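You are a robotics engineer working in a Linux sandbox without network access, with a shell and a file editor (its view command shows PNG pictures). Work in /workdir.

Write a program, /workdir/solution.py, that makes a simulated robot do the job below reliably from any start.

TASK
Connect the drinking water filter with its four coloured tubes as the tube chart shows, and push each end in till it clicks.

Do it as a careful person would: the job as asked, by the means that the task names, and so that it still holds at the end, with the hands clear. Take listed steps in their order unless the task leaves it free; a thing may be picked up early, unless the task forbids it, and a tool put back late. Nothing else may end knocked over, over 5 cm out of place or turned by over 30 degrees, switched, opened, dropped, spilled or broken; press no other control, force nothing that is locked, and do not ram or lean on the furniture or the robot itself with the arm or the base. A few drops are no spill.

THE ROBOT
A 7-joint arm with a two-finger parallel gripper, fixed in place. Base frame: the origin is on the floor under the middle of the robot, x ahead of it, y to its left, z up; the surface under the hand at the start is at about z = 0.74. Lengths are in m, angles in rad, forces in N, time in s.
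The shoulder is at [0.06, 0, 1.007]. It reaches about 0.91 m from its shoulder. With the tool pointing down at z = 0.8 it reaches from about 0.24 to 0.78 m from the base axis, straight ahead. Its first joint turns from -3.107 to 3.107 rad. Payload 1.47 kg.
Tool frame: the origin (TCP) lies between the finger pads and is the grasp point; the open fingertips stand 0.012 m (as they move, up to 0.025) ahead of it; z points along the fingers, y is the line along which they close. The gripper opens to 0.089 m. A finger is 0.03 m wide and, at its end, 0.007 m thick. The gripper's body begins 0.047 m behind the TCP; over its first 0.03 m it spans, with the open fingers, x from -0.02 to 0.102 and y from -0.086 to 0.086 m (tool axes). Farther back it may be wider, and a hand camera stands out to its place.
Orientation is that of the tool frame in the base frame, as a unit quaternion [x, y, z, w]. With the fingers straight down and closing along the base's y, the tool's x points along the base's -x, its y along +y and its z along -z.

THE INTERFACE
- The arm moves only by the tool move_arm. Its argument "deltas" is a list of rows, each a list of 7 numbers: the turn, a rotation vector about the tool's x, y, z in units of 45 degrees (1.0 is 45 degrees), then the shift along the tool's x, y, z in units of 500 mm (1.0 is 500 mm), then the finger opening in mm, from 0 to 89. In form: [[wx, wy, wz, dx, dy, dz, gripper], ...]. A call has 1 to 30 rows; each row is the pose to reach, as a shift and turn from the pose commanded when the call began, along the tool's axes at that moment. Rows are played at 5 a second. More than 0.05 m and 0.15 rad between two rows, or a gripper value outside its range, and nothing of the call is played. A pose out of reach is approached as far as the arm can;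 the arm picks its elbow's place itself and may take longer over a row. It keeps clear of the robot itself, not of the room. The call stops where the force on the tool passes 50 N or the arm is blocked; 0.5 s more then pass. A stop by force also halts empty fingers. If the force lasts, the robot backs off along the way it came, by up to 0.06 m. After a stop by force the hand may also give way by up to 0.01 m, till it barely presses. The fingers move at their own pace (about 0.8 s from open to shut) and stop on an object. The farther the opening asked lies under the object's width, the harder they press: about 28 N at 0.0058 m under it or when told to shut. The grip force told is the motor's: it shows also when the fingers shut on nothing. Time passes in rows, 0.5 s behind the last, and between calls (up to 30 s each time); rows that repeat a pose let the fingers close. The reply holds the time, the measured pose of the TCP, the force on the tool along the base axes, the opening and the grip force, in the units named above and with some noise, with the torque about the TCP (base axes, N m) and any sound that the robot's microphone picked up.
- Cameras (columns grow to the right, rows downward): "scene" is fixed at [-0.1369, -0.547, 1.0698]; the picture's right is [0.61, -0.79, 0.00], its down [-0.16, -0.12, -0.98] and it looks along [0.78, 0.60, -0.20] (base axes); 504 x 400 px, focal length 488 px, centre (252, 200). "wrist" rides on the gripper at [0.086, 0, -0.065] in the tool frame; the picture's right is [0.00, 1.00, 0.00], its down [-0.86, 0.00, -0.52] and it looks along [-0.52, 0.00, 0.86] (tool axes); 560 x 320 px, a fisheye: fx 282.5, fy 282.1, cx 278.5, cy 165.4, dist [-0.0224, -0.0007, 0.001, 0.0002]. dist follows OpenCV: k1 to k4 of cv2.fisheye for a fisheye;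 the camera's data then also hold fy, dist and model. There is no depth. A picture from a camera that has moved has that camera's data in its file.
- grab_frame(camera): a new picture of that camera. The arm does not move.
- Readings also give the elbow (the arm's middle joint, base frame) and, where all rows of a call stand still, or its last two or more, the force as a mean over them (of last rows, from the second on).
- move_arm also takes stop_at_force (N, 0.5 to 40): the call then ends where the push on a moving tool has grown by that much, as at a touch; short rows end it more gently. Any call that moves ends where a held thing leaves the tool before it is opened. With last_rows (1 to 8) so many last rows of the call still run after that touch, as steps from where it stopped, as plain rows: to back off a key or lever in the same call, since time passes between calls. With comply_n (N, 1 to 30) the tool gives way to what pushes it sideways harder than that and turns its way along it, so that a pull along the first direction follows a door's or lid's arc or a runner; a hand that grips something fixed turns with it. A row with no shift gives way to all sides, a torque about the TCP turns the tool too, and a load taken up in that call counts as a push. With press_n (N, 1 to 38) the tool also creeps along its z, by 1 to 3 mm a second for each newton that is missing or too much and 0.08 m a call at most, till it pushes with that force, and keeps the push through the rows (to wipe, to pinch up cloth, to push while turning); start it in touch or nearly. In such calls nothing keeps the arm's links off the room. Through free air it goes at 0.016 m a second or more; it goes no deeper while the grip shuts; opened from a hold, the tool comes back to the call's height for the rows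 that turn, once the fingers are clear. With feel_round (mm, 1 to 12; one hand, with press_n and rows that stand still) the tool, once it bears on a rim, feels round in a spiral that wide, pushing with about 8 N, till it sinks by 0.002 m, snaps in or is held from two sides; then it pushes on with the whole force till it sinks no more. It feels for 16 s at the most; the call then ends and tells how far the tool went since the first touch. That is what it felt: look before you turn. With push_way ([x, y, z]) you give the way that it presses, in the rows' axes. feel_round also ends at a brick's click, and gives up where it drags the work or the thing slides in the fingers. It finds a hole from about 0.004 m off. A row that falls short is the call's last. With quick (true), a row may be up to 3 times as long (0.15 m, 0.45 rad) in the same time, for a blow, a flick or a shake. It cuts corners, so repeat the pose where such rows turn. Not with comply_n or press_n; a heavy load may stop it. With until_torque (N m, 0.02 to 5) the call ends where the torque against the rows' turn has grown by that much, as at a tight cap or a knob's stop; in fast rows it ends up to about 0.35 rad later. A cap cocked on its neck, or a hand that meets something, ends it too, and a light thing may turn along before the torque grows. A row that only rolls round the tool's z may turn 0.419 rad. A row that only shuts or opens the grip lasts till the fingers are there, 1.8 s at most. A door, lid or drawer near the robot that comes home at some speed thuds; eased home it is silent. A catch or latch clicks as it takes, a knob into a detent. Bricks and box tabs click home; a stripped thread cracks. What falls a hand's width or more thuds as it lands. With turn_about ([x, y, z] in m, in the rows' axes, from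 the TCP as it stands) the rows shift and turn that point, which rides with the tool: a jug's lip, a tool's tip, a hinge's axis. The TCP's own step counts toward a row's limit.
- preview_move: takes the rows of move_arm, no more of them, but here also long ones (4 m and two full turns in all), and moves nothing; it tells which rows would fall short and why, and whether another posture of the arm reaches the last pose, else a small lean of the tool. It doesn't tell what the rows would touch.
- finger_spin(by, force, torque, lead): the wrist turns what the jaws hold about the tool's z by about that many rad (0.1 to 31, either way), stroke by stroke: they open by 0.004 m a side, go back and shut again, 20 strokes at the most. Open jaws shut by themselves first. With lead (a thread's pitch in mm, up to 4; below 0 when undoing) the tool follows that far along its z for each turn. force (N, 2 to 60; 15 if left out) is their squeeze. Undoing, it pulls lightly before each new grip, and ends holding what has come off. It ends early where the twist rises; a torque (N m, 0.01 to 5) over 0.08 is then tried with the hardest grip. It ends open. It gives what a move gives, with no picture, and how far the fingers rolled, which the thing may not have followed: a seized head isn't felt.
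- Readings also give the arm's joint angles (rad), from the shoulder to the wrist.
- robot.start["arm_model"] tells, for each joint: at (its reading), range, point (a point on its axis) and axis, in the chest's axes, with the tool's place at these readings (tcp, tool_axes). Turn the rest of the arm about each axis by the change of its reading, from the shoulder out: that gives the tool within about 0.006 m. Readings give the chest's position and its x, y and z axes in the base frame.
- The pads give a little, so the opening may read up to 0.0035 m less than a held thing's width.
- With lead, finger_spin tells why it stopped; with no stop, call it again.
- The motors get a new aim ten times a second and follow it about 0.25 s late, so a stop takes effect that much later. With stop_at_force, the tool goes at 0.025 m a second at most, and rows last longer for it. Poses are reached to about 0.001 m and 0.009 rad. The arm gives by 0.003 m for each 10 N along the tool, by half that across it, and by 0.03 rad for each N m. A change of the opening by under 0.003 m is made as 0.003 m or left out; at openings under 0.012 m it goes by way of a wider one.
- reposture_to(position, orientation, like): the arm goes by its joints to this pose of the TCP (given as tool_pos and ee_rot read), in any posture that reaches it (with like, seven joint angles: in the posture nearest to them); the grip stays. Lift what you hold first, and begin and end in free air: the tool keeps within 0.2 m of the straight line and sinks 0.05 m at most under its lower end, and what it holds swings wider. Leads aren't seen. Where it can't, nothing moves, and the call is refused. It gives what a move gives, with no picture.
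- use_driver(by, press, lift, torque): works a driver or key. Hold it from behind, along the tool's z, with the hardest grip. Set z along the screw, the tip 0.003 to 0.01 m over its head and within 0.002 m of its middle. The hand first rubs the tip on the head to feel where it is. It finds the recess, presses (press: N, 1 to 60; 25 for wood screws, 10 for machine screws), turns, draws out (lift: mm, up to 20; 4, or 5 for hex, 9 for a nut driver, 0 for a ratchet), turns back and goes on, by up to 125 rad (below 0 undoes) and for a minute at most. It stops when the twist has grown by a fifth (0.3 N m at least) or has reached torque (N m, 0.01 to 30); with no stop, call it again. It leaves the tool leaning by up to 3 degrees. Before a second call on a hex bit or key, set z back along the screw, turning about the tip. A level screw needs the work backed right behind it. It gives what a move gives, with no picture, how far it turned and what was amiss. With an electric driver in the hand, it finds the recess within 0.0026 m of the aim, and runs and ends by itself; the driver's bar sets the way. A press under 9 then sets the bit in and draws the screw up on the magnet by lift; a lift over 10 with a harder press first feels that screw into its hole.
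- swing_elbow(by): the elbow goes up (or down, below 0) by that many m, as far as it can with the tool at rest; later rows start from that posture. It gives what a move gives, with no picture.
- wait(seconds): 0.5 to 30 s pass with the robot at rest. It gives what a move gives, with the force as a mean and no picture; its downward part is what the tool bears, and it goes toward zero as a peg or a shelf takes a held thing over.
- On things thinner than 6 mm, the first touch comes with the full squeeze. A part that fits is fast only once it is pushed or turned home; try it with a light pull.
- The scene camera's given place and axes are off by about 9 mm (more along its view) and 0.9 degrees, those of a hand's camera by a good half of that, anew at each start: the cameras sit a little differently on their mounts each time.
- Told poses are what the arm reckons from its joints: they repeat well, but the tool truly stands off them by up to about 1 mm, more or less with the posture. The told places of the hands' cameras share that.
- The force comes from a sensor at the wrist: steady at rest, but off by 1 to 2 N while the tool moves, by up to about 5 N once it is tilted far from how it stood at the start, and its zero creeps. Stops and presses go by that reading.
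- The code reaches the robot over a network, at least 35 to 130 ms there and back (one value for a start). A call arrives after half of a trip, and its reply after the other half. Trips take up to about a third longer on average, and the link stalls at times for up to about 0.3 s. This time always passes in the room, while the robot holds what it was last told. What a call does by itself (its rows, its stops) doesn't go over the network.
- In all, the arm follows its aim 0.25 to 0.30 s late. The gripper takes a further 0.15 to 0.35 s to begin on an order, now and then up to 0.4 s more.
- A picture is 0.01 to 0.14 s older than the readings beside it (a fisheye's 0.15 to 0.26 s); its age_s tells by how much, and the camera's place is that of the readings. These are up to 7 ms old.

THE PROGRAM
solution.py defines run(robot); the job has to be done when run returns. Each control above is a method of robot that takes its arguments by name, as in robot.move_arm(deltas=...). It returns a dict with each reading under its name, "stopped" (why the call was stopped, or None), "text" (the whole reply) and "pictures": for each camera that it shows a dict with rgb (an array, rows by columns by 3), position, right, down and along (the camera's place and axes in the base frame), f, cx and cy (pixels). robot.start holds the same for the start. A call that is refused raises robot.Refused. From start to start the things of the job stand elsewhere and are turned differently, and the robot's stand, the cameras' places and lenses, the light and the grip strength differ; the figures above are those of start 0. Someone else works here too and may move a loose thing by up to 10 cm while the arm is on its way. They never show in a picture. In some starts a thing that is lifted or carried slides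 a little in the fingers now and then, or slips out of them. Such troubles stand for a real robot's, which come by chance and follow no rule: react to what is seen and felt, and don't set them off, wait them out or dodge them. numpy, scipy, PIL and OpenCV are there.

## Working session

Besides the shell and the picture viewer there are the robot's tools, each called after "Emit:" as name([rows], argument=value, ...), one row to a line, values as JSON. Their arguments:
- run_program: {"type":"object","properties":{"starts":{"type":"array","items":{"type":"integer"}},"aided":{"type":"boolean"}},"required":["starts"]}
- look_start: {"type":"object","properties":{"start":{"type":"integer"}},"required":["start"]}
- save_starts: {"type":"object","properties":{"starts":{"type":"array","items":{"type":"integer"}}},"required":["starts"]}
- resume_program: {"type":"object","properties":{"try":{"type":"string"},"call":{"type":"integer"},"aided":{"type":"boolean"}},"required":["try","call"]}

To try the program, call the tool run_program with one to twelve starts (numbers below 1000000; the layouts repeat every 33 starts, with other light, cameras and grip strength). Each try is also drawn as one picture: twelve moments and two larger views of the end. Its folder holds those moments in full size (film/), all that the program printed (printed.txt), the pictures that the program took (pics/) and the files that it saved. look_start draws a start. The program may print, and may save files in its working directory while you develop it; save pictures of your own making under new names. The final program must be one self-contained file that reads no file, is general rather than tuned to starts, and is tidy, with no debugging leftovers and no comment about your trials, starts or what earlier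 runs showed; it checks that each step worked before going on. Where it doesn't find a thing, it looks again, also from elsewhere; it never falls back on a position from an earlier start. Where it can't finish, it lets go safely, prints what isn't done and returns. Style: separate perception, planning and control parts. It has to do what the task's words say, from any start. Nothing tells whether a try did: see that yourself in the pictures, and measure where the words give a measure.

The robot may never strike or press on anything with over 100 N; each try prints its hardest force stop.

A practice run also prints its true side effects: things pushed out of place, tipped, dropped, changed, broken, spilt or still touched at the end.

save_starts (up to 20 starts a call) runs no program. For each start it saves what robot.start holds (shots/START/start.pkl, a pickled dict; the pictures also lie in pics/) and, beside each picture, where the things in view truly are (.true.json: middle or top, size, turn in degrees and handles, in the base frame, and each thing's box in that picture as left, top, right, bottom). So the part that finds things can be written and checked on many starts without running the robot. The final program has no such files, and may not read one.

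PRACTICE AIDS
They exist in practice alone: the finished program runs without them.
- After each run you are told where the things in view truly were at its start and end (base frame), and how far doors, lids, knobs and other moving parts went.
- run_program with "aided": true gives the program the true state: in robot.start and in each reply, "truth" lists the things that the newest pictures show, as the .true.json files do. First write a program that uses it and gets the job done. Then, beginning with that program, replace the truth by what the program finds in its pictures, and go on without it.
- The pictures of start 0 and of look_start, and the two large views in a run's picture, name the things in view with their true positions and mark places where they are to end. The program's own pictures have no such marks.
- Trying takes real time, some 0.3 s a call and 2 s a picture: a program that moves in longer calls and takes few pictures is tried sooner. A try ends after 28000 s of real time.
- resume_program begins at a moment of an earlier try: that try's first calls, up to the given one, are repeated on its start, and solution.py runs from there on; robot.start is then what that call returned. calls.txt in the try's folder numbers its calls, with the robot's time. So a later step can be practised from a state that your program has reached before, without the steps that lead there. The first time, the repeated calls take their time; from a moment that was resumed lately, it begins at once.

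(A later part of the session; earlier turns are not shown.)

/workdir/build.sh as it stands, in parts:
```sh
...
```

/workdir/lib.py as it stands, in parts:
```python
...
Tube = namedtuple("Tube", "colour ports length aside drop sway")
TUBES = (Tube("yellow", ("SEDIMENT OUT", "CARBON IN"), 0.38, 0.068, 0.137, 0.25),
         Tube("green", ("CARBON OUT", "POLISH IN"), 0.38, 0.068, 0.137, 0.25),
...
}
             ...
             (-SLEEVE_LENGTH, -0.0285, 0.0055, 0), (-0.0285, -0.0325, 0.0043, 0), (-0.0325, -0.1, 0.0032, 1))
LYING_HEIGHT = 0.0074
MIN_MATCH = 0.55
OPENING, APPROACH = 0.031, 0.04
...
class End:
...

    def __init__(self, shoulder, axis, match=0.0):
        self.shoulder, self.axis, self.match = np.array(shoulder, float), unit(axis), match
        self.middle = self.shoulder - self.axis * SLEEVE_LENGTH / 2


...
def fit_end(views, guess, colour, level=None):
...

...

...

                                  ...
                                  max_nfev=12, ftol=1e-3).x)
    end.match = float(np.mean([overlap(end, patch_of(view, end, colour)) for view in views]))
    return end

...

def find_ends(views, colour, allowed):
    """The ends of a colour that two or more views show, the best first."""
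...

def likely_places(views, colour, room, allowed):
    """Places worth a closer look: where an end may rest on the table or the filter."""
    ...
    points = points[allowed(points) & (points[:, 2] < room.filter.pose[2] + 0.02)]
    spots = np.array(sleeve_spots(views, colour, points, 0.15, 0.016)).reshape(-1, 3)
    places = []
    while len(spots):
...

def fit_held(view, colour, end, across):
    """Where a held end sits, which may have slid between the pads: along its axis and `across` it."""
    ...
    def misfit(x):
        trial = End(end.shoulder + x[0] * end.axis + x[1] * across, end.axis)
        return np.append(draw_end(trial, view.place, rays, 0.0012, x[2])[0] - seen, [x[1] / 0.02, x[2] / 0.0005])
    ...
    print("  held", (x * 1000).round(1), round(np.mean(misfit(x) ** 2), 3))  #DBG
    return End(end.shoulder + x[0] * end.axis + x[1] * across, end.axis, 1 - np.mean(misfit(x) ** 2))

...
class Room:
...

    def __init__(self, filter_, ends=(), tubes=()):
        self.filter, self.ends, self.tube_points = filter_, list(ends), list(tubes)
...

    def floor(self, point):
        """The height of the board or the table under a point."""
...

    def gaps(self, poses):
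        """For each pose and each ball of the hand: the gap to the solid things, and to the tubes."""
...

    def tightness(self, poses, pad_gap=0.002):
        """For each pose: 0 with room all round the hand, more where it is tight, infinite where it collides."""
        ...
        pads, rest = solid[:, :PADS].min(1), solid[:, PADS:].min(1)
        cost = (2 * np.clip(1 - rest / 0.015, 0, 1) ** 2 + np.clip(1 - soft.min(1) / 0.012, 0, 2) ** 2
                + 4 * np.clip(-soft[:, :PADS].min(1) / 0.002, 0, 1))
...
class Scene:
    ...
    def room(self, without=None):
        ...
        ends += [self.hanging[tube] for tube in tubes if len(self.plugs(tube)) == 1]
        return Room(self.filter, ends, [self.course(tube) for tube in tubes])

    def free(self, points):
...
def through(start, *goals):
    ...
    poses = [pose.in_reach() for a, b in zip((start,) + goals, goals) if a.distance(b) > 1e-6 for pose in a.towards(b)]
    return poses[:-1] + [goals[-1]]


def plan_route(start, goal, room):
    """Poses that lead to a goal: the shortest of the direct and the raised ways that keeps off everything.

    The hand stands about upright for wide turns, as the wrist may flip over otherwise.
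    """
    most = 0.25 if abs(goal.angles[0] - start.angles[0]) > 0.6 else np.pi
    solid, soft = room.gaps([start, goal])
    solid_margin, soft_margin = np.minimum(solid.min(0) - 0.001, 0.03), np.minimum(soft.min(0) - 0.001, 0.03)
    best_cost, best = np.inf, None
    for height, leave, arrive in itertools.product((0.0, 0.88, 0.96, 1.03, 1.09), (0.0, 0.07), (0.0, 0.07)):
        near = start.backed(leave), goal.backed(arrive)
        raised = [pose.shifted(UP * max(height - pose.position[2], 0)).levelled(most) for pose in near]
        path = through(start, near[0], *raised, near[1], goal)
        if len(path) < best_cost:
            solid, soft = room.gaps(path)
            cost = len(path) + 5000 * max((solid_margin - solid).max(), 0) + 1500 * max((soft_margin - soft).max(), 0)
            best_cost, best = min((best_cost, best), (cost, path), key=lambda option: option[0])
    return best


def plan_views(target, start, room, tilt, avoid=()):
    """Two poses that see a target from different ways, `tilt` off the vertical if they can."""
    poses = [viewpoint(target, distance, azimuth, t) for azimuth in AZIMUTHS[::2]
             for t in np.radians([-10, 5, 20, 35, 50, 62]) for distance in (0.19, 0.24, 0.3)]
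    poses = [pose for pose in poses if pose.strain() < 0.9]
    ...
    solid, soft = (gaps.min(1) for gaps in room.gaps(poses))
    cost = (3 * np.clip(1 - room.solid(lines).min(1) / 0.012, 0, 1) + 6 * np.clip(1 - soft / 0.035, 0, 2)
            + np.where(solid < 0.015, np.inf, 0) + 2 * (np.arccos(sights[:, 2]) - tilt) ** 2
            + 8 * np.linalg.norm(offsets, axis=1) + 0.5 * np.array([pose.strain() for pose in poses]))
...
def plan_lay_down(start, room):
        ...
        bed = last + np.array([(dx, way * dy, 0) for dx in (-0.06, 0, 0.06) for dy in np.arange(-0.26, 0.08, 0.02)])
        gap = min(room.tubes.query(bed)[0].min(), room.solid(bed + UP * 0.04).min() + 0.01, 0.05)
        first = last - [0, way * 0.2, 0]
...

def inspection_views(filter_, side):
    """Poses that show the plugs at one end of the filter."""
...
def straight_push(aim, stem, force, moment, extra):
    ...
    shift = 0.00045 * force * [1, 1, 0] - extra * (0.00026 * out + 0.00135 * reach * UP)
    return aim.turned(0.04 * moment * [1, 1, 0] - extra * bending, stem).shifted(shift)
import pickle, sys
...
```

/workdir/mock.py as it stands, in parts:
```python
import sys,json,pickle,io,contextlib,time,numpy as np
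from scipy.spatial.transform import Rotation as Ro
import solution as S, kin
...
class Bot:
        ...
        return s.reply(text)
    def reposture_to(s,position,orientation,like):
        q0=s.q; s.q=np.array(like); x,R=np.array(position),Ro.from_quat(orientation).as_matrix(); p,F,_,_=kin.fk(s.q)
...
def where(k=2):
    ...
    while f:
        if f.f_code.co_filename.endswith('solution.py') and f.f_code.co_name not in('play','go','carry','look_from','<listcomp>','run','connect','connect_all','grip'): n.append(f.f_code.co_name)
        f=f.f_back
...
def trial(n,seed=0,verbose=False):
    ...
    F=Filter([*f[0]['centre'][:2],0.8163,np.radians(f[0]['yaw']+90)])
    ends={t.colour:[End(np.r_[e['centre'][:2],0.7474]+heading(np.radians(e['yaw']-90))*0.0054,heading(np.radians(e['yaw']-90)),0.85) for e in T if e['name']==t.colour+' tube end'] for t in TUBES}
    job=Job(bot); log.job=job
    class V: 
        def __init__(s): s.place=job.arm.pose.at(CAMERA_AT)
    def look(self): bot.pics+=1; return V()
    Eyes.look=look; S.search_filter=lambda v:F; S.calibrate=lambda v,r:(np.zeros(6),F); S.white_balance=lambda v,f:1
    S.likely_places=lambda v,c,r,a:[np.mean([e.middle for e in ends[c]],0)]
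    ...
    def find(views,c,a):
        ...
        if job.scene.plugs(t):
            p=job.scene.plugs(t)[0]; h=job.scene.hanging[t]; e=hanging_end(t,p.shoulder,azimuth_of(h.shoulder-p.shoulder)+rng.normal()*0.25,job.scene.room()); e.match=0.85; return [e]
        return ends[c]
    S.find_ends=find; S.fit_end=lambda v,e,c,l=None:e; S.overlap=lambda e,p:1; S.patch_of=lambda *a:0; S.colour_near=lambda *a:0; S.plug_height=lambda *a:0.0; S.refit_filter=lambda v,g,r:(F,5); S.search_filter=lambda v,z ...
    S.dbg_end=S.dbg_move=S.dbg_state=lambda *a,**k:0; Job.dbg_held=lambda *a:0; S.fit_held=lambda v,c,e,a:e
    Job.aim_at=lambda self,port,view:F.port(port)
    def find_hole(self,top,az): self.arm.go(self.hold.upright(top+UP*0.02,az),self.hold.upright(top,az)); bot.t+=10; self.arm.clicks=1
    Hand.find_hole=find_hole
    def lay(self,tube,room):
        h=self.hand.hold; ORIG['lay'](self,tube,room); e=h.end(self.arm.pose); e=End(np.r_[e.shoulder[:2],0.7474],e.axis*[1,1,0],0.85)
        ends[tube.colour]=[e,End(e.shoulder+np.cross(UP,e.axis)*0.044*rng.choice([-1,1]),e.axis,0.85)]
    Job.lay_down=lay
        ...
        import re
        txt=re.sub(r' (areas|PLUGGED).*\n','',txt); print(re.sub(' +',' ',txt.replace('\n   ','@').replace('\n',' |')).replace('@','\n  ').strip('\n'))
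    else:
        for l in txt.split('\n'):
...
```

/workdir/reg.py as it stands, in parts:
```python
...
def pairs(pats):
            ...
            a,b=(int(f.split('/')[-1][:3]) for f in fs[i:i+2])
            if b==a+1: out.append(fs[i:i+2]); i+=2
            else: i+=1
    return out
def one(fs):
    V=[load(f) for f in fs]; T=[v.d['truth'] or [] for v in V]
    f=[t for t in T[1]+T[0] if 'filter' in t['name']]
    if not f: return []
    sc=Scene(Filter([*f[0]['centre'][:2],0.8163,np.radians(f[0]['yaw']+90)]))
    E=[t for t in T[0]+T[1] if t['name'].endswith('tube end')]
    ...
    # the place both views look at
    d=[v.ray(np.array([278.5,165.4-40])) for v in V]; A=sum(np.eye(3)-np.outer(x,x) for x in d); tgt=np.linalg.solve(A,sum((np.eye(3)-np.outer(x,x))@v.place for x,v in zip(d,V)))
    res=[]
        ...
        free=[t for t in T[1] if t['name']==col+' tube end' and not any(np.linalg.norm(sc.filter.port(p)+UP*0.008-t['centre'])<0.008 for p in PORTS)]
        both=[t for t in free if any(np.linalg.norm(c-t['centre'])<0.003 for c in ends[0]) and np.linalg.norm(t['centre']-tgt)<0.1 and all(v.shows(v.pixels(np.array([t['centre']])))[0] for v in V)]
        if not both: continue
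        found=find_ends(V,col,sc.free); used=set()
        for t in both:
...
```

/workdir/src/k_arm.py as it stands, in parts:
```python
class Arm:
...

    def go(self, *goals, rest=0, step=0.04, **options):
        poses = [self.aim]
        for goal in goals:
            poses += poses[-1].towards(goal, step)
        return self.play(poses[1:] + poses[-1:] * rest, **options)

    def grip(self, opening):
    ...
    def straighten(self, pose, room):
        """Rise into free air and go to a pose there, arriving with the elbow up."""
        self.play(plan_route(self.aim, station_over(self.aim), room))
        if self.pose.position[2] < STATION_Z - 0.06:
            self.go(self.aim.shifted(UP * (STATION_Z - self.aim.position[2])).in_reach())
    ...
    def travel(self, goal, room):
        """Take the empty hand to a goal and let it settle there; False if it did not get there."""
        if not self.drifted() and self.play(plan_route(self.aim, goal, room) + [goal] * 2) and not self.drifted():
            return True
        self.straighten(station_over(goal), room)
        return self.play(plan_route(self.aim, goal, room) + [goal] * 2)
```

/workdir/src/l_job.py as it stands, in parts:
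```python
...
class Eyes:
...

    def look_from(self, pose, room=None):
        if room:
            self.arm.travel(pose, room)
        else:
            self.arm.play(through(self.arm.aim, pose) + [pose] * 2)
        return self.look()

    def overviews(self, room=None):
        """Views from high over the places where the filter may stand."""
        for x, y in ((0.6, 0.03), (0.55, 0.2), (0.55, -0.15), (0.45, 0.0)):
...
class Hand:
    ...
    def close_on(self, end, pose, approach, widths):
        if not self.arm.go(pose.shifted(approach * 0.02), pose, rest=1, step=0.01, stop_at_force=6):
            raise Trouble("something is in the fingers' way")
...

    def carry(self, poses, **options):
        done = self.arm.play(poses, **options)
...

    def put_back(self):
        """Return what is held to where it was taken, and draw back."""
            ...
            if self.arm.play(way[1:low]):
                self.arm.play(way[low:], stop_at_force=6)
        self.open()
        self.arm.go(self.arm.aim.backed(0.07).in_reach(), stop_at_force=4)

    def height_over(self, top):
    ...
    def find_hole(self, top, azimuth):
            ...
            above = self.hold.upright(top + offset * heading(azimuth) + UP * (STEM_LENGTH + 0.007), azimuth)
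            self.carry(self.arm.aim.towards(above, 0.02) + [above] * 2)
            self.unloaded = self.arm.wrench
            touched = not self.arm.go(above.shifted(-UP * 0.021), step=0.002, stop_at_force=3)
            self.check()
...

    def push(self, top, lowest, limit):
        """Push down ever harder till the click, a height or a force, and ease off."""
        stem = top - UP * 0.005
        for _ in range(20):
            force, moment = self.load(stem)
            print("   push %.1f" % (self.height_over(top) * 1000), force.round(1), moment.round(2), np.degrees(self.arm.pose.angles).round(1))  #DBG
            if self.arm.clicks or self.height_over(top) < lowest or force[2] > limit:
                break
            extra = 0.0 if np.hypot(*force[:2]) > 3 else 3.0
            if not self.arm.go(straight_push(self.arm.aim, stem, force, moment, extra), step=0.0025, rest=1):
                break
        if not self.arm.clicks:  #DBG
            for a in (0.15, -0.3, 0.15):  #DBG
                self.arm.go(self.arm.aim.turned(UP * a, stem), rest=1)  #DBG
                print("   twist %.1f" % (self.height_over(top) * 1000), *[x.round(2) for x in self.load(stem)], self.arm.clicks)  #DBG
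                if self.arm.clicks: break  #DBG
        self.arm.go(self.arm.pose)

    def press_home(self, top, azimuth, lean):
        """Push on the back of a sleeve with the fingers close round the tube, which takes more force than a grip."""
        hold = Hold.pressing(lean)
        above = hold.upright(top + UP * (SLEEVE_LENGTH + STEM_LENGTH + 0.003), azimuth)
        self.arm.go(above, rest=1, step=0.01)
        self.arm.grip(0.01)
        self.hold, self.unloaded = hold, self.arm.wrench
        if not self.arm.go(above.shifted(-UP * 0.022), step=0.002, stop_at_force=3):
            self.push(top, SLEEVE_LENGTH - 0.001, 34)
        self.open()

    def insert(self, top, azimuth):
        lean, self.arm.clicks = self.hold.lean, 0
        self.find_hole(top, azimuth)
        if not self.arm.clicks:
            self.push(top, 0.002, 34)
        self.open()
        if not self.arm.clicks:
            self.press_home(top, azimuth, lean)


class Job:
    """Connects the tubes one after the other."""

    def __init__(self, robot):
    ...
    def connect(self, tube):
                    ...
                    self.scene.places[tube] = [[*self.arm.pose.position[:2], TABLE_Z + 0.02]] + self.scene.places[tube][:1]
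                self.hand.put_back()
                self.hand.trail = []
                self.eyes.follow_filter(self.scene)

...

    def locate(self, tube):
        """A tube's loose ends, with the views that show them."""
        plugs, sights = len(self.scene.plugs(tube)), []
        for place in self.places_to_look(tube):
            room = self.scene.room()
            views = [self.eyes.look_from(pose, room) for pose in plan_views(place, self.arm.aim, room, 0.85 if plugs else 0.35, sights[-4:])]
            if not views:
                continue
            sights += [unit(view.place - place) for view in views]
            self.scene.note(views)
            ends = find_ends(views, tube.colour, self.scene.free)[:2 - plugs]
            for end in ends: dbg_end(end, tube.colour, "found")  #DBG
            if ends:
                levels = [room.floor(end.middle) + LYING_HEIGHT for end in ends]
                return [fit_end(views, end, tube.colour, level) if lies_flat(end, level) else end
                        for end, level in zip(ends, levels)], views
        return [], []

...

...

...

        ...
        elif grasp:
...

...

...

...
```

View /workdir/viz/b.png

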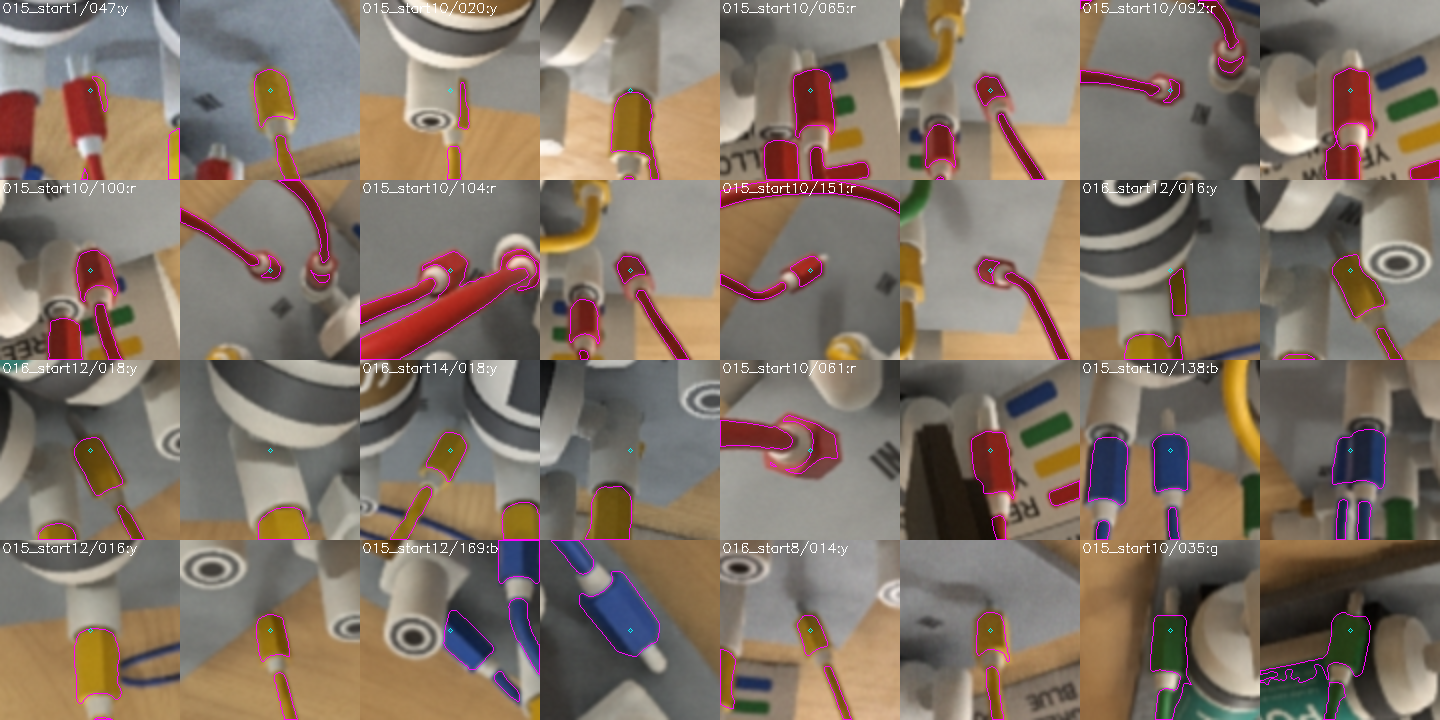

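```bash
cd /workdir && python3 - <<'E'
def edit(p,*pairs):
    s=open(p).read()
    for a,b in pairs:
        if isinstance(a,tuple):
            i=s.index(a[0]); j=s.index(a[1],i) if a[1] else len(s); s=s[:i]+b+s[j:]
        else:
            assert s.count(a)==1,(p,a,s.count(a)); s=s.replace(a,b)
    open(p,'w').write(s)
open('ed.py','w').write('''def edit(p,*pairs):
    p='src/'+p+'.py' if '.' not in p else p
    s=open(p).read()
    for a,b in pairs:
        if isinstance(a,tuple):
            i=s.index(a[0]); j=s.index(a[1],i) if a[1] else len(s); s=s[:i]+b+s[j:]
        else:
            assert s.count(a)==1,(p,a,s.count(a)); s=s.replace(a,b)
    open(p,'w').write(s)
''')
from ed import edit
edit('e_ends',
('''    def __init__(self, shoulder, axis, match=0.0):
        self.shoulder, self.axis, self.match = np.array(shoulder, float), unit(axis), match
''','''    def __init__(self, shoulder, axis):
        self.shoulder, self.axis, self.match, self.views = np.array(shoulder, float), unit(axis), 0.0, []
'''),
('''    end.match = float(np.mean([overlap(end, patch_of(view, end, colour)) for view in views]))
''','''    end.match, end.views = float(np.mean([overlap(end, patch_of(view, end, colour)) for view in views])), views
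'''),
(('def find_ends(','def likely_places'),'''def parallax(views, point):
    """The widest angle between the lines of sight to a point."""
    sights = unit([view.place - point for view in views]).reshape(-1, 3)
    return np.arccos(np.min(sights @ sights.T, initial=1.0))


def find_ends(views, colour, allowed):
    """The ends of a colour that two or more views show, the best first."""
    depths = np.geomspace(0.08, 0.55, 260)
    points = np.concatenate([(view.place + view.ray(thick_spots(view, colour))[:, None] * depths[:, None]).reshape(-1, 3)
                             for view in views])
    points = points[allowed(points)]
    likeness = np.sort([np.nan_to_num(sleeve_likeness(view, colour, points)) for view in views], axis=0)
    agreed = likeness[-2] > 0.4
    axes = unit([v for v in itertools.product(range(-8, 9), repeat=3) if np.abs(v).max() == 8])
    ends = []
    for spot in best_apart(points[agreed], likeness.sum(0)[agreed], 0.016, 5):
        seeing = [view for view in views if sleeve_likeness(view, colour, spot[None])[0] > 0.4]
        if parallax(seeing, spot) > 0.3:
            ends += [refined(fit_end(seeing, End(spot + axis * SLEEVE_LENGTH / 2, axis), colour), colour)
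                     for axis in likely_axes(seeing, colour, spot, axes)]
    distinct = []
    for end in sorted(ends, key=lambda end: -end.match - 0.06 * len(end.views)):
        own = [view for view in end.views if not any(in_line(view, end, other) for other in distinct)]
        if end.match > MIN_MATCH and len(own) >= 2:
            distinct.append(end)
    return distinct


def in_line(view, end, other):
    return np.linalg.norm(np.cross(unit(other.middle - view.place), end.middle - view.place)) < 0.012


def refined(end, colour):
    """An end fitted again without the view that shows it worst, if that is partly blocked and can be spared."""
    matches = [overlap(end, patch_of(view, end, colour)) for view in end.views]
    rest = [view for view, match in zip(end.views, matches) if match > min(matches)]
    return fit_end(rest, end, colour) if min(matches) < MIN_MATCH and parallax(rest, end.middle) > 0.3 else end


'''),
('''    spots = np.array(sleeve_spots(views, colour, points, 0.15, 0.016)).reshape(-1, 3)
''','''    score = np.nansum([sleeve_likeness(view, colour, points) - 0.45 for view in views], axis=0)
    spots = np.array(best_apart(points[score > 0.2], score[score > 0.2], 0.016, 5)).reshape(-1, 3)
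'''),
(", end.axis, 1 - np.mean(misfit(x) ** 2))",", end.axis)"))
edit('a_head',("MIN_MATCH = 0.55","MIN_MATCH = 0.66"))
edit('reg.py',("        found=find_ends(V,col,sc.free); used=set()","""        V=[load(f) for f in fs]
        for v in V:
            P=np.array([sc.filter.port(p)+UP*0.0125 for t in TUBES if t.colour==col for p in t.ports if p in sc.plugged]).reshape(-1,3); v.hide(P,[0.008]*len(P))
        found=find_ends(V,col,sc.free)[:2-len(P)]; used=set()"""),
("            if b==a+1: out.append(fs[i:i+2]); i+=2","""            if b==a+1:
                out.append(fs[i:i+2]+([] if 'M' not in os.environ or i+3>=len(fs) or int(fs[i+3].split('/')[-1][:3])!=a+3 else fs[i+2:i+4])); i+=2"""),
("for x in d); tgt=np.linalg.solve(A,sum((np.eye(3)-np.outer(x,x))@v.place for x,v in zip(d,V)))","for x in d[:2]); tgt=np.linalg.solve(A,sum((np.eye(3)-np.outer(x,x))@v.place for x,v in zip(d[:2],V)))"),
("[0] for v in V)]","[0] for v in V[:2])]"))
E
sh mklib.sh; OMP_NUM_THREADS=1 python3 reg.py 012 014 015 016; M=1 OMP_NUM_THREADS=1 python3 reg.py 012 014 015 016
```

```text
lie 87 of 94 err med 1.1 p90 1.9 tilt p90 3
  miss [('016_start8/020', 'y'), ('016_start8/022', 'y'), ('016_start8/024', 'y'), ('016_start8/030', 'y'), ('016_start8/035', 'y'), ('016_start8/046', 'y'), ('016_start8/051', 'y')]
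  poor []
hang 34 of 47 err med 1.3 p90 2.0 tilt p90 2
  miss [('015_start1/047', 'y'), ('015_start10/020', 'y'), ('015_start10/061', 'r'), ('015_start10/065', 'r'), ('015_start10/088', 'r'), ('015_start10/092', 'r'), ('015_start10/100', 'r'), ('015_start10/104', 'r'), ('015_start10/151', 'r'), ('015_start12/016', 'y'), ('016_start12/016', 'y'), ('016_start12/018', 'y'), ('016_start14/018', 'y')]
  poor []
false [] 39s
lie 86 of 94 err med 1.1 p90 1.9 tilt p90 3
  miss [('015_start10/046', 'r'), ('016_start8/020', 'y'), ('016_start8/022', 'y'), ('016_start8/024', 'y'), ('016_start8/030', 'y'), ('016_start8/035', 'y'), ('016_start8/046', 'y'), ('016_start8/051', 'y')]
  poor []
hang 36 of 47 err med 1.4 p90 2.0 tilt p90 3
  miss [('015_start1/047', 'y'), ('015_start10/061', 'r'), ('015_start10/065', 'r'), ('015_start10/088', 'r'), ('015_start10/092', 'r'), ('015_start10/100', 'r'), ('015_start10/104', 'r'), ('015_start10/151', 'r'), ('015_start12/016', 'y'), ('016_start12/016', 'y'), ('016_start12/018', 'y')]
  poor []
false [('015_start10/046', 'r', 0, 0.92)] 50s
```

```bash
cd /workdir && python3 - <<'E'
from ed import edit
edit('a_head',(('TUBES = (','\nPORTS'),'''TUBES = (Tube("red", ("SUPPLY", "SEDIMENT IN"), 0.28, 0.034, 0.021, 0.1),
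         Tube("yellow", ("SEDIMENT OUT", "CARBON IN"), 0.38, 0.068, 0.137, 0.25),
         Tube("green", ("CARBON OUT", "POLISH IN"), 0.38, 0.068, 0.137, 0.25),
         Tube("blue", ("POLISH OUT", "TAP"), 0.28, 0.034, 0.021, 0.1))
'''))
edit('h_room',
(('    def __init__(self, filter_, ends=(), tubes=()):','    def floor'),'''    def __init__(self, filter_, ends=(), tubes=(), arches=()):
        self.filter, self.ends, self.tube_points, self.arches = filter_, list(ends), list(tubes), list(arches)
        self.sleeves = np.array([end.shoulder - d * end.axis for end in ends for d in (0.003, 0.013, 0.023)]).reshape(-1, 3)
        self.tubes = cKDTree(np.concatenate([np.zeros((1, 3)), *tubes]))

    def adding(self, ends=(), tubes=()):
        return Room(self.filter, self.ends + list(ends), self.tube_points + list(tubes), self.arches)

'''),
(('    def gaps(','    def tightness'),'''    def soft(self, points):
        """Distance from the tubes; a finished arch counts as thicker the higher it is, as it may lean to a side."""
        distances = [self.tubes.query(points, distance_upper_bound=0.1)[0]]
        for course in self.arches:
            gaps = cdist(points.reshape(-1, 3), course) - ARCH_SWAY * (course[:, 2] - course[0, 2])
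            distances.append(gaps.min(1).reshape(points.shape[:-1]))
        return np.min(distances, axis=0) - TUBE_RADIUS

    def gaps(self, poses):
        """For each pose and each ball of the hand: the gap to the solid things, and to the tubes."""
        balls = hand_balls(OPENING)
        centres = np.array([pose.at(balls[:, :3]) for pose in poses])
        return self.solid(centres) - balls[:, 3], self.soft(centres) - balls[:, 3]

'''),
("np.clip(1 - soft.min(1) / 0.012, 0, 2) ** 2","np.clip(1 - soft.min(1) / 0.012, 0, 3.5) ** 2"),
('''        return Room(self.filter, ends, [self.course(tube) for tube in tubes])
''','''        return Room(self.filter, ends, [self.course(tube) for tube in tubes if len(self.plugs(tube)) < 2],
                    [self.course(tube) for tube in tubes if len(self.plugs(tube)) == 2])
'''))
edit('a_head',("from scipy.spatial.transform","from scipy.spatial.distance import cdist\nfrom scipy.spatial.transform"),
("LYING_HEIGHT = 0.0074\n","LYING_HEIGHT, TUBE_RADIUS, ARCH_SWAY = 0.0074, 0.0035, 0.3\n"))
edit('i_plan',
(('def plan_route','def plan_views'),'''def plan_route(start, goal, room):
    """Poses that lead to a goal. Near tubes the hand only goes along its fingers or up and down, so as not to hook one.

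    It stands about upright for wide turns, as the wrist may flip over otherwise.
    """
    most = 0.25 if abs(goal.angles[0] - start.angles[0]) > 0.6 else np.pi
    solid, soft = room.gaps([start, goal])
    solid_margin, soft_margin = np.minimum(solid.min(0) - 0.001, 0.03), np.minimum(soft.min(0) - 0.001, 0.035)
    best_cost, best = np.inf, None
    for height, leave, arrive in itertools.product((0.0, 0.88, 0.96, 1.03, STATION_Z), (0.0, 0.07), (0.0, 0.07)):
        near = start.backed(leave), goal.backed(arrive)
        raised = [pose.shifted(UP * max(height - pose.position[2], 0)).levelled(most) for pose in near]
        path = through(start, near[0], *raised, near[1], goal)
        if len(path) < best_cost:
            solid, soft = room.gaps(path)
            crossing = room.gaps([raised[0].in_reach()] + through(*raised))[1].min()
            cost = (len(path) + 5000 * max((solid_margin - solid).max(), 0)
                    + 1500 * (max((soft_margin - soft).max(), 0) + max(0.03 - crossing, 0)))
            best_cost, best = min((best_cost, best), (cost, path), key=lambda option: option[0])
    return best


'''),
("    return poses[:-1] + [goals[-1]]","    return poses[:-1] + [goals[-1]]"),
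("for distance in (0.19, 0.24, 0.3)]","for distance in (0.19, 0.23, 0.28, 0.33)]"),
("+ 6 * np.clip(1 - soft / 0.035, 0, 2)\n            + np.where(solid < 0.015, np.inf, 0)","+ 6 * np.clip(1 - soft / 0.045, 0, 2)\n            + np.where((solid < 0.02) | (soft < 0.015), np.inf, 0)"),
("gap = min(room.tubes.query(bed)[0].min(),","gap = min(room.soft(bed).min(),"),
("    return aim.turned(0.04 * moment * [1, 1, 0] - extra * bending, stem).shifted(shift)",
 "    tilt = 0.04 * np.sign(moment) * np.maximum(np.abs(moment) - 0.03, 0) * [1, 1, 0] - extra * bending\n    return aim.turned(tilt, stem).shifted(shift)"))
edit('k_arm',
('''    def go(self, *goals, rest=0, step=0.04, **options):
        poses = [self.aim]
        for goal in goals:
            poses += poses[-1].towards(goal, step)
        return self.play(poses[1:] + poses[-1:] * rest, **options)
''','''    def go(self, goal, rest=0, step=0.04, **options):
        return self.play(self.aim.towards(goal, step) + [goal] * rest, **options)

    def reached(self, poses):
        """The number of the pose that the hand is nearest to."""
        return int(np.argmin([pose.distance(self.pose) for pose in poses]))

    def feel(self, poses, force=4):
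        """Run slowly through poses; False where something resists twice, as a single stop may be the sensor's drift."""
        stuck = None
        while not self.play(poses, stop_at_force=force):
            if not self.reply["stopped"] or stuck and stuck.distance(self.pose) < 0.02:
                return False
            stuck, poses = self.pose, poses[self.reached(poses):]
        return True

    def follow(self, route, room):
        """Run along a route, feeling the way near tubes; go back where something resists."""
        route = [self.aim] + route + route[-1:] * 2
        near = room.gaps(route)[1].min(1) < 0.012
        for careful, part in itertools.groupby(range(1, len(route)), lambda i: near[i - 1] or near[i]):
            poses = [route[i] for i in part]
            if not (self.feel(poses) if careful else self.play(poses)):
                if self.reply["stopped"]:
                    print("   RESISTS")  #DBG
                    self.play(route[:max(self.reached(route), 1)][::-1])
                return False
        return True

    def settled_wrench(self):
        """The force and the torque at rest, as a mean of a few readings."""
        readings = [self.robot.wait(seconds=0.5) for _ in range(3)]
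        return np.mean([[reading["contact_force"], reading["ft_torque"]] for reading in readings], axis=0)
'''),
("        self.play(plan_route(self.aim, station_over(self.aim), room))\n","        self.follow(plan_route(self.aim, station_over(self.aim), room), room)\n"),
('''        if not self.drifted() and self.play(plan_route(self.aim, goal, room) + [goal] * 2) and not self.drifted():
            return True
        self.straighten(station_over(goal), room)
        return self.play(plan_route(self.aim, goal, room) + [goal] * 2)
''','''        if not self.drifted() and self.follow(plan_route(self.aim, goal, room), room) and not self.drifted():
            return True
        self.straighten(station_over(goal), room)
        return self.follow(plan_route(self.aim, goal, room), room)
'''))
edit('l_job',
("        if not self.arm.go(pose.shifted(approach * 0.02), pose, rest=1, step=0.01, stop_at_force=6):","        over = pose.shifted(approach * 0.025)\n        if not self.arm.feel(self.arm.aim.towards(over) + over.towards(pose, 0.01) + [pose], 5):"),
(('    def carry(','    def put_back'),'''    def carry(self, poses, careful=False):
        done = self.arm.feel(poses, 5) if careful else self.arm.play(poses)
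        self.trail += poses if done else poses[:self.arm.reached(poses)]
        self.check()
        if not done:
            raise Trouble("it is caught on the way")

    def draw_back(self):
        """Take the open fingers off whatever is between them."""
        self.open()
        self.trail = []
        away = self.arm.aim.backed(0.09)
        self.arm.feel(through(self.arm.aim, away.in_reach()) + [away.in_reach()])

'''),
('''                self.arm.play(way[low:], stop_at_force=6)
        self.open()
        self.arm.go(self.arm.aim.backed(0.07).in_reach(), stop_at_force=4)
''','''                self.arm.feel(way[low:], 5)
        self.draw_back()
'''),
("            self.unloaded = self.arm.wrench\n","            self.unloaded = self.arm.settled_wrench()\n"),
("            self.carry(self.arm.aim.towards(above, 0.02) + [above] * 2)","            self.carry(self.arm.aim.towards(above, 0.02))"),
(('    def push(','\n\nclass Job'),'''    def push(self, top, lowest, limit):
        """Push down ever harder, twisting to and fro against the friction, till the click, a height or a force."""
        stem = top - UP * 0.005
        for twist in (0.07, *[-0.14, 0.14] * 9):
            force, moment = self.load(stem)
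            print("   push %.1f" % (self.height_over(top) * 1000), force.round(1), moment.round(2), np.degrees(self.arm.pose.angles).round(1))  #DBG
            if self.arm.clicks or self.height_over(top) < lowest or force[2] > limit:
                break
            aim = straight_push(self.arm.aim, stem, force, moment, 0.0 if np.hypot(*force[:2]) > 3.5 else 3.0)
            if not self.arm.go(aim.turned(UP * twist, stem), step=0.0025, rest=1):
                break
        self.arm.go(self.arm.pose)
        self.open()

    def seat(self, top, azimuth, lean):
        """Push an end that stands in a port: with a fresh grip, then with the fingertips on the back of its sleeve."""
        self.hold = Hold.planned(lean, 0.011)
        self.arm.go(self.hold.upright(top + UP * 0.008, azimuth), step=0.01)
        self.unloaded = self.arm.settled_wrench()
        self.arm.grip(0.0)
        self.push(top, 0.001, 34)
        if not self.arm.clicks:
            self.hold = Hold.pressing(lean)
            above = self.hold.upright(top + UP * (SLEEVE_LENGTH + STEM_LENGTH + 0.003), azimuth)
            self.arm.go(above, step=0.01)
            self.unloaded = self.arm.settled_wrench()
            self.arm.grip(0.01)
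            if not self.arm.go(above.shifted(-UP * 0.022), step=0.002, stop_at_force=3):
                self.push(top, SLEEVE_LENGTH - 0.001, 29)
            self.open()

    def insert(self, top, azimuth):
        lean, self.arm.clicks = self.hold.lean, 0
        self.find_hole(top, azimuth)
        self.push(top, 0.001, 34)
        if not self.arm.clicks:
            self.seat(top, azimuth, lean)
'''),
('''                self.hand.put_back()
                self.hand.trail = []
''','''                self.hand.put_back()
'''),
(('    def locate(','    def take_piece'),'''    def locate(self, tube):
        """A tube's loose ends, from as many views as it takes."""
        plugs, views = self.scene.plugs(tube), []
        for place in self.places_to_look(tube):
            for _ in range(2):
                room = self.scene.room()
                poses = plan_views(place, self.arm.aim, room, 0.85 if plugs else 0.35, [unit(view.place - place) for view in views])
                views = views[-4:] + [self.eyes.look_from(pose, room, plugs) for pose in poses]
                ends = find_ends(views, tube.colour, self.scene.free)[:2 - len(plugs)] if poses else []
                for end in ends: dbg_end(end, tube.colour, "found%d" % len(end.views))  #DBG
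                if poses:
                    self.scene.note(views[-2:])
                if not ends or ends[0].match > 0.75 and min(np.linalg.norm(view.place - ends[0].middle) for view in ends[0].views) < 0.3:
                    break
                place = ends[0].middle
            if ends:
                levels = [room.floor(end.middle) + LYING_HEIGHT for end in ends]
                return [fit_end(end.views, end, tube.colour, level) if lies_flat(end, level) else end for end, level in zip(ends, levels)]
        return []

    def take(self, tube, grasp, room):
        """Grip an end, after a last look at it from close by."""
        self.failed.append(grasp.pose)
        above = grasp.pose.shifted(grasp.approach * APPROACH)
        view = self.eyes.look_from(above, room, self.scene.plugs(tube))
        if self.arm.pose.distance(above) > 0.02:
            raise Trouble("the hand does not get to it")
        end, level = grasp.end, room.floor(grasp.end.middle) + LYING_HEIGHT
        end = fit_end([view], end, tube.colour, level) if lies_flat(end, level) else fit_end(end.views + [view], end, tube.colour)
        dbg_end(end, tube.colour, "take")  #DBG
        if overlap(end, patch_of(view, end, tube.colour)) < 0.5 or np.linalg.norm(end.middle - grasp.end.middle) > 0.008:
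            raise Trouble("the end is not where it was")
        self.hand.close_on(end, grasp.hold.on(end, grasp.side, grasp.pose.angles[0]), grasp.approach, SLEEVE_WIDTHS)
        self.dbg_held(tube)  #DBG

'''),
('''    def look_from(self, pose, room=None):
''','''    def look_from(self, pose, room=None, plugs=()):
        """A view from a pose, with the sleeves of some plugs blanked out."""
'''),
('''[pose] * 2)
        return self.look()
''','''[pose] * 2)
        view = self.look()
        view.hide(np.reshape([plug.middle for plug in plugs], (-1, 3)), [SLEEVE_RADIUS] * len(plugs))
        return view
'''),
("self.hand.carry(path + path[-1:] * 2, stop_at_force=5)","self.hand.carry(path + path[-1:] * 2, careful=True)"),
("self.hand.carry(path + path[-1:] * 3, stop_at_force=5)","self.hand.carry(path + path[-1:] * 3, careful=True)"),
("def move_tube(self, tube, ends, views, room)","def move_tube(self, tube, ends, room)"),
("            self.take(tube, grasp, views, room)\n        else","            self.take(tube, grasp, room)\n        else"),
("            ends, views = self.locate(tube)\n            if ends:","            ends = self.locate(tube)\n            if ends:"),
("self.move_tube(tube, ends, views, room)","self.move_tube(tube, ends, room)"),
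("self.take(tube, grasp, views, room)","self.take(tube, grasp, room)"),
("ends, views = self.locate(tube)","ends = self.locate(tube)"),
("self.take(tube, swing.grasp, views, self.scene.room())","self.take(tube, swing.grasp, self.scene.room())"),
(('    def press_again','        height = plug_height'),'''    def press_again(self, tube, port):
        top, room, hold = self.scene.filter.port(port), self.scene.room(without=tube), Hold.planned(0.6, 0.011)
        azimuth = AZIMUTHS[np.argmin(insertion_costs(hold, top, room) + self.scene.crowding(tube, top))]
        if not self.arm.travel(hold.upright(top + UP * 0.008, azimuth).backed(0.06), self.scene.room()):
            raise Trouble(f"the hand does not get to {port}")
        self.arm.clicks = 0
        self.hand.seat(top, azimuth, hold.lean)
        self.confirm(tube, port, top)

    def confirm(self, tube, port, top):
        """Draw back from a port and make sure that the end sits in it."""
        self.hand.draw_back()
'''),
(('    def inspect','\n\ndef run'),'''    def inspect(self):
        """Look at the plugs from both ends of the filter, and take back those that are not home."""
        for side in (1, -1) if self.arm.aim.position[1] > self.scene.filter.pose[1] else (-1, 1):
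            views = [self.eyes.look_from(pose, self.scene.room()) for pose in inspection_views(self.scene.filter, side)]
            for tube in TUBES:
                for port in self.scene.plugged.intersection(tube.ports):
                    height = standing_height(views, tube.colour, self.scene.filter.port(port)) if PORTS[port][1] * side > 0 else None
                    if PORTS[port][1] * side > 0: print(" inspect", port, height)  #DBG
                    if height is not None:
                        self.scene.record(port, height)
'''))
edit('e_ends',('def fit_held','''def standing_height(views, colour, top):
    """A plug's height over its port from several views: infinite if the port is empty, None if they do not tell."""
    plug = End(top + UP * 0.002, -UP)
    seeing = [view for view in views if overlap(plug, patch_of(view, plug, colour)) > 0.3]
    if parallax(seeing, top) > 0.3:
        plug = refined(fit_end(seeing, plug, colour), colour)
        print("   stand", len(plug.views), round(plug.match, 2), ((plug.shoulder - top) * 1000).round(1))  #DBG
        return plug.middle[2] - SLEEVE_LENGTH / 2 - top[2] if plug.match > 0.75 else None
    return np.inf if not seeing and any(find_ring(view, top, 0.004) is not None for view in views) else None


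def fit_held'''))
edit('mock.py',
("    def reposture_to","    def wait(s,seconds): s.t+=seconds; return s.reply('')\n    def reposture_to"),
("        def __init__(s): s.place=job.arm.pose.at(CAMERA_AT)\n","        def __init__(s): s.place=job.arm.pose.at(CAMERA_AT)\n        def hide(s,*a): pass\n"),
("heading(np.radians(e['yaw']-90)),0.85)","heading(np.radians(e['yaw']-90)))"),
("e.match=0.85; return [e]\n        return ends[c]","R=[e]\n        else: R=ends[c]\n        for e in R: e.match=0.85; e.views=views\n        return R"),
("S.plug_height=lambda *a:0.0;","S.plug_height=S.standing_height=lambda *a:0.0;"),
("self.arm.go(self.hold.upright(top+UP*0.02,az),self.hold.upright(top,az)); bot.t+=10;","self.arm.go(self.hold.upright(top+UP*0.02,az)); self.arm.go(self.hold.upright(top,az)); bot.t+=15;"),
("e.axis*[1,1,0],0.85)","e.axis*[1,1,0])"),("e.axis,0.85)]","e.axis)]"),
("'play','go',","'play','go','feel','follow',"),
("r' (areas|PLUGGED).*\\n'","r' +(areas|PLUGGED|inspect|h|push|reposture)\\b.*\\n'"))
E
sh build.sh; OMP_NUM_THREADS=1 python3 mock.py v 0 10 12 30 2>&1 | cut -c1-260
```

```text
== 0 F [0.552 0.044] t 830 calls 202 pics 80 reps 3 done 8 cpu 15
   r move [(np.float64(1.0), 85, array([-153., 5., -0.]), array([ 0.617, -0.296, 0.768])), None] | lay [ 0.33 -0.2 0.7474] [ 0.33 -0. 0.7474] | plan 2.5 1.1 lean 39 [90. 51. 0.] 1 | first SEDIMENT IN -105 1 | second SUPPLY 0.2 0.1 lean 32 [113. -40. -6.] round
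   y move [(np.float64(1.3), 85, array([167., 5., 0.]), array([0.625, 0.317, 0.768])), None] | lay [0.33 0.2 0.7474] [ 0.33 -0. 0.7474] | plan 10.7 1.4 lean 32 [-90. 58. -0.] -1 | first SEDIMENT OUT 120 -1 | second CARBON IN 7.0 2.0 lean 25 [-113. -43. 4.] rou
   g plan 8.4 1.4 lean 39 [-151. 51. -0.] 1 | first POLISH IN -105 1 |The green tube: its free end cannot be reached. | follow [(array([0.552, 0.044, 0.816, 0.017]), 5), (array([0.552, 0.044, 0.816, 0.017]), 5)] |The green tube: its free end cannot be reached.
   b move [(np.float64(1.1), 85, array([199., 5., -0.]), array([0.47 , 0.484, 0.768])), None] | lay [0.33 0.2 0.7474] [ 0.33 -0. 0.7474] | plan 2.5 1.1 lean 39 [-90. 51. -0.] -1 | first POLISH OUT -142 -1 | second TAP 0.4 0.1 lean 32 [-82. -40. -6.] round 27 t
   r 
   y 
   g second CARBON OUT 75.7 4.3 lean 25 [-18. -27. -21.] round 216 to 120 |
   b
    ! yellow plug_second soft -7 ball 25
    ! yellow plug_second/insert soft -2 ball 27
    ! blue inspect/travel soft -33 ball 17
    ! green plug_second/locate soft -2 ball 10
    ! green plug_second/take soft -34 ball 27
    ! green plug_second soft -49 ball 30
    ! green plug_second/insert soft -21 ball 21
== 10 F [0.629 0.112] t 767 calls 195 pics 67 reps 8 done 8 cpu 13
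   r move [None, (np.float64(1.7), 70, array([23., 20., 0.]), array([ 0.77 , -0.237, 0.771]))] | lay [ 0.36 -0.2 0.7474] [ 0.36 -0. 0.7474] | plan 2.8 1.4 lean 32 [90. 58. 0.] 1 | first SEDIMENT IN -120 1 | second SUPPLY 0.2 0.0 lean 32 [133. -41. 0.] round 24
   y move [(np.float64(1.2), 85, array([197., 5., -0.]), array([0.494, 0.408, 0.768])), None] | lay [0.36 0.2 0.7474] [ 0.36 -0. 0.7474] | plan 11.8 1.4 lean 32 [-90. 58. -0.] -1 | first SEDIMENT OUT 120 -1 | second CARBON IN 6.3 2.4 lean 25 [-76. -27. 21.] ro
   g plan 10.9 3.3 lean 53 [-189. 37. 0.] 1 | move [(np.float64(1.5), 65, array([-189., 25., 0.]), array([ 0.558, -0.221, 0.771])), None] | lay [ 0.36 -0.2 0.7474] [ 0.36 -0. 0.7474] | plan 6.9 1.1 lean 39 [90. 51. 0.] 1 | first POLISH IN -105 1 | second CARBO
   b move [(np.float64(1.3), 105, array([194., -15., -0.]), array([0.514, 0.533, 0.77 ])), None] | lay [0.36 0.2 0.7474] [ 0.36 -0. 0.7474] | plan 2.6 1.1 lean 39 [-90. 51. -0.] -1 | first POLISH OUT -150 -1 | second TAP 0.4 0.1 lean 32 [-84. -40. -6.] round 2
    ! red plug_first/take limit q7
    ! yellow plug_second soft -6 ball 25
    ! blue inspect/travel soft -29 ball 15
== 12 F [ 0.674 -0.049] t 676 calls 165 pics 62 reps 6 done 8 cpu 9
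   r move [(np.float64(1.6), 105, array([-203., -15., 0.]), array([ 0.543, -0.465, 0.77 ])), None] | lay [ 0.3 -0.1 0.7474] [0.3 0.1 0.7474] | plan 3.4 2.2 lean 32 [90. 58. 0.] 1 | first SEDIMENT IN -120 1 | second SUPPLY 0.3 0.0 lean 32 [119. -41. 0.] round 3
   y plan 30.4 9.1 lean 53 [174. 37. 0.] 1 | move [(np.float64(1.3), 85, array([174., 5., 0.]), array([0.452, 0.133, 0.768])), None] | lay [0.36 0.2 0.7474] [ 0.36 -0. 0.7474] | plan 11.7 1.4 lean 32 [-90. 58. -0.] -1 | first SEDIMENT OUT 120 -1 | second CARBO
   g plan 4.7 1.1 lean 39 [-175. 51. -0.] 1 | first POLISH IN -105 1 | second CARBON OUT 2.3 0.4 lean 32 [-112. -40. 21.] round 111 to -112 |
   b plan 6.2 3.2 lean 53 [192. 37. -0.] -1 | first POLISH OUT -165 -1 | second TAP 1.8 0.2 lean 32 [-114. -39. -8.] round 47 to -128 |
    ! red plug_first/take limit q7
    ! yellow plug_second soft -12 ball 25
    ! yellow plug_second/insert soft -7 ball 27
    ! blue inspect/travel soft -15 ball 9
== 30 F [0.546 0.039] t 702 calls 168 pics 62 reps 5 done 8 cpu 11
   r plan 3.3 1.3 lean 39 [-169. 51. -0.] -1 | first SUPPLY -38 -1 | second SEDIMENT IN 0.8 0.1 lean 32 [ 93. -41. 4.] round -95 to -68 |
   y plan 27.7 3.9 lean 53 [186. 37. -0.] 1 | move [(np.float64(2.2), 65, array([186., 25., -0.]), array([0.513, 0.347, 0.771])), None] | lay [0.3 0.25 0.7474] [0.3 0.05 0.7474] | plan 11.5 1.4 lean 32 [-90. 58. -0.] -1 | first SEDIMENT OUT 120 -1 | second CAR
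   g plan 13.1 3.0 lean 53 [-186. 37. 0.] 1 | move [(np.float64(1.5), 65, array([-186., 25., 0.]), array([ 0.379, -0.122, 0.771])), None] | lay [ 0.33 -0.2 0.7474] [ 0.33 -0. 0.7474] | plan 6.6 1.1 lean 39 [90. 51. 0.] -1 | first CARBON OUT 120 -1 | second POL
   b plan 2.7 1.1 lean 39 [147. 51. 0.] -1 | first POLISH OUT -150 -1 | second TAP 1.0 0.9 lean 39 [-111. -40. -12.] round 0 to -112 |
    ! yellow plug_second soft -5 ball 25
    ! green plug_first/insert soft -18 ball 27
    ! blue inspect/travel soft -10 ball 0
```

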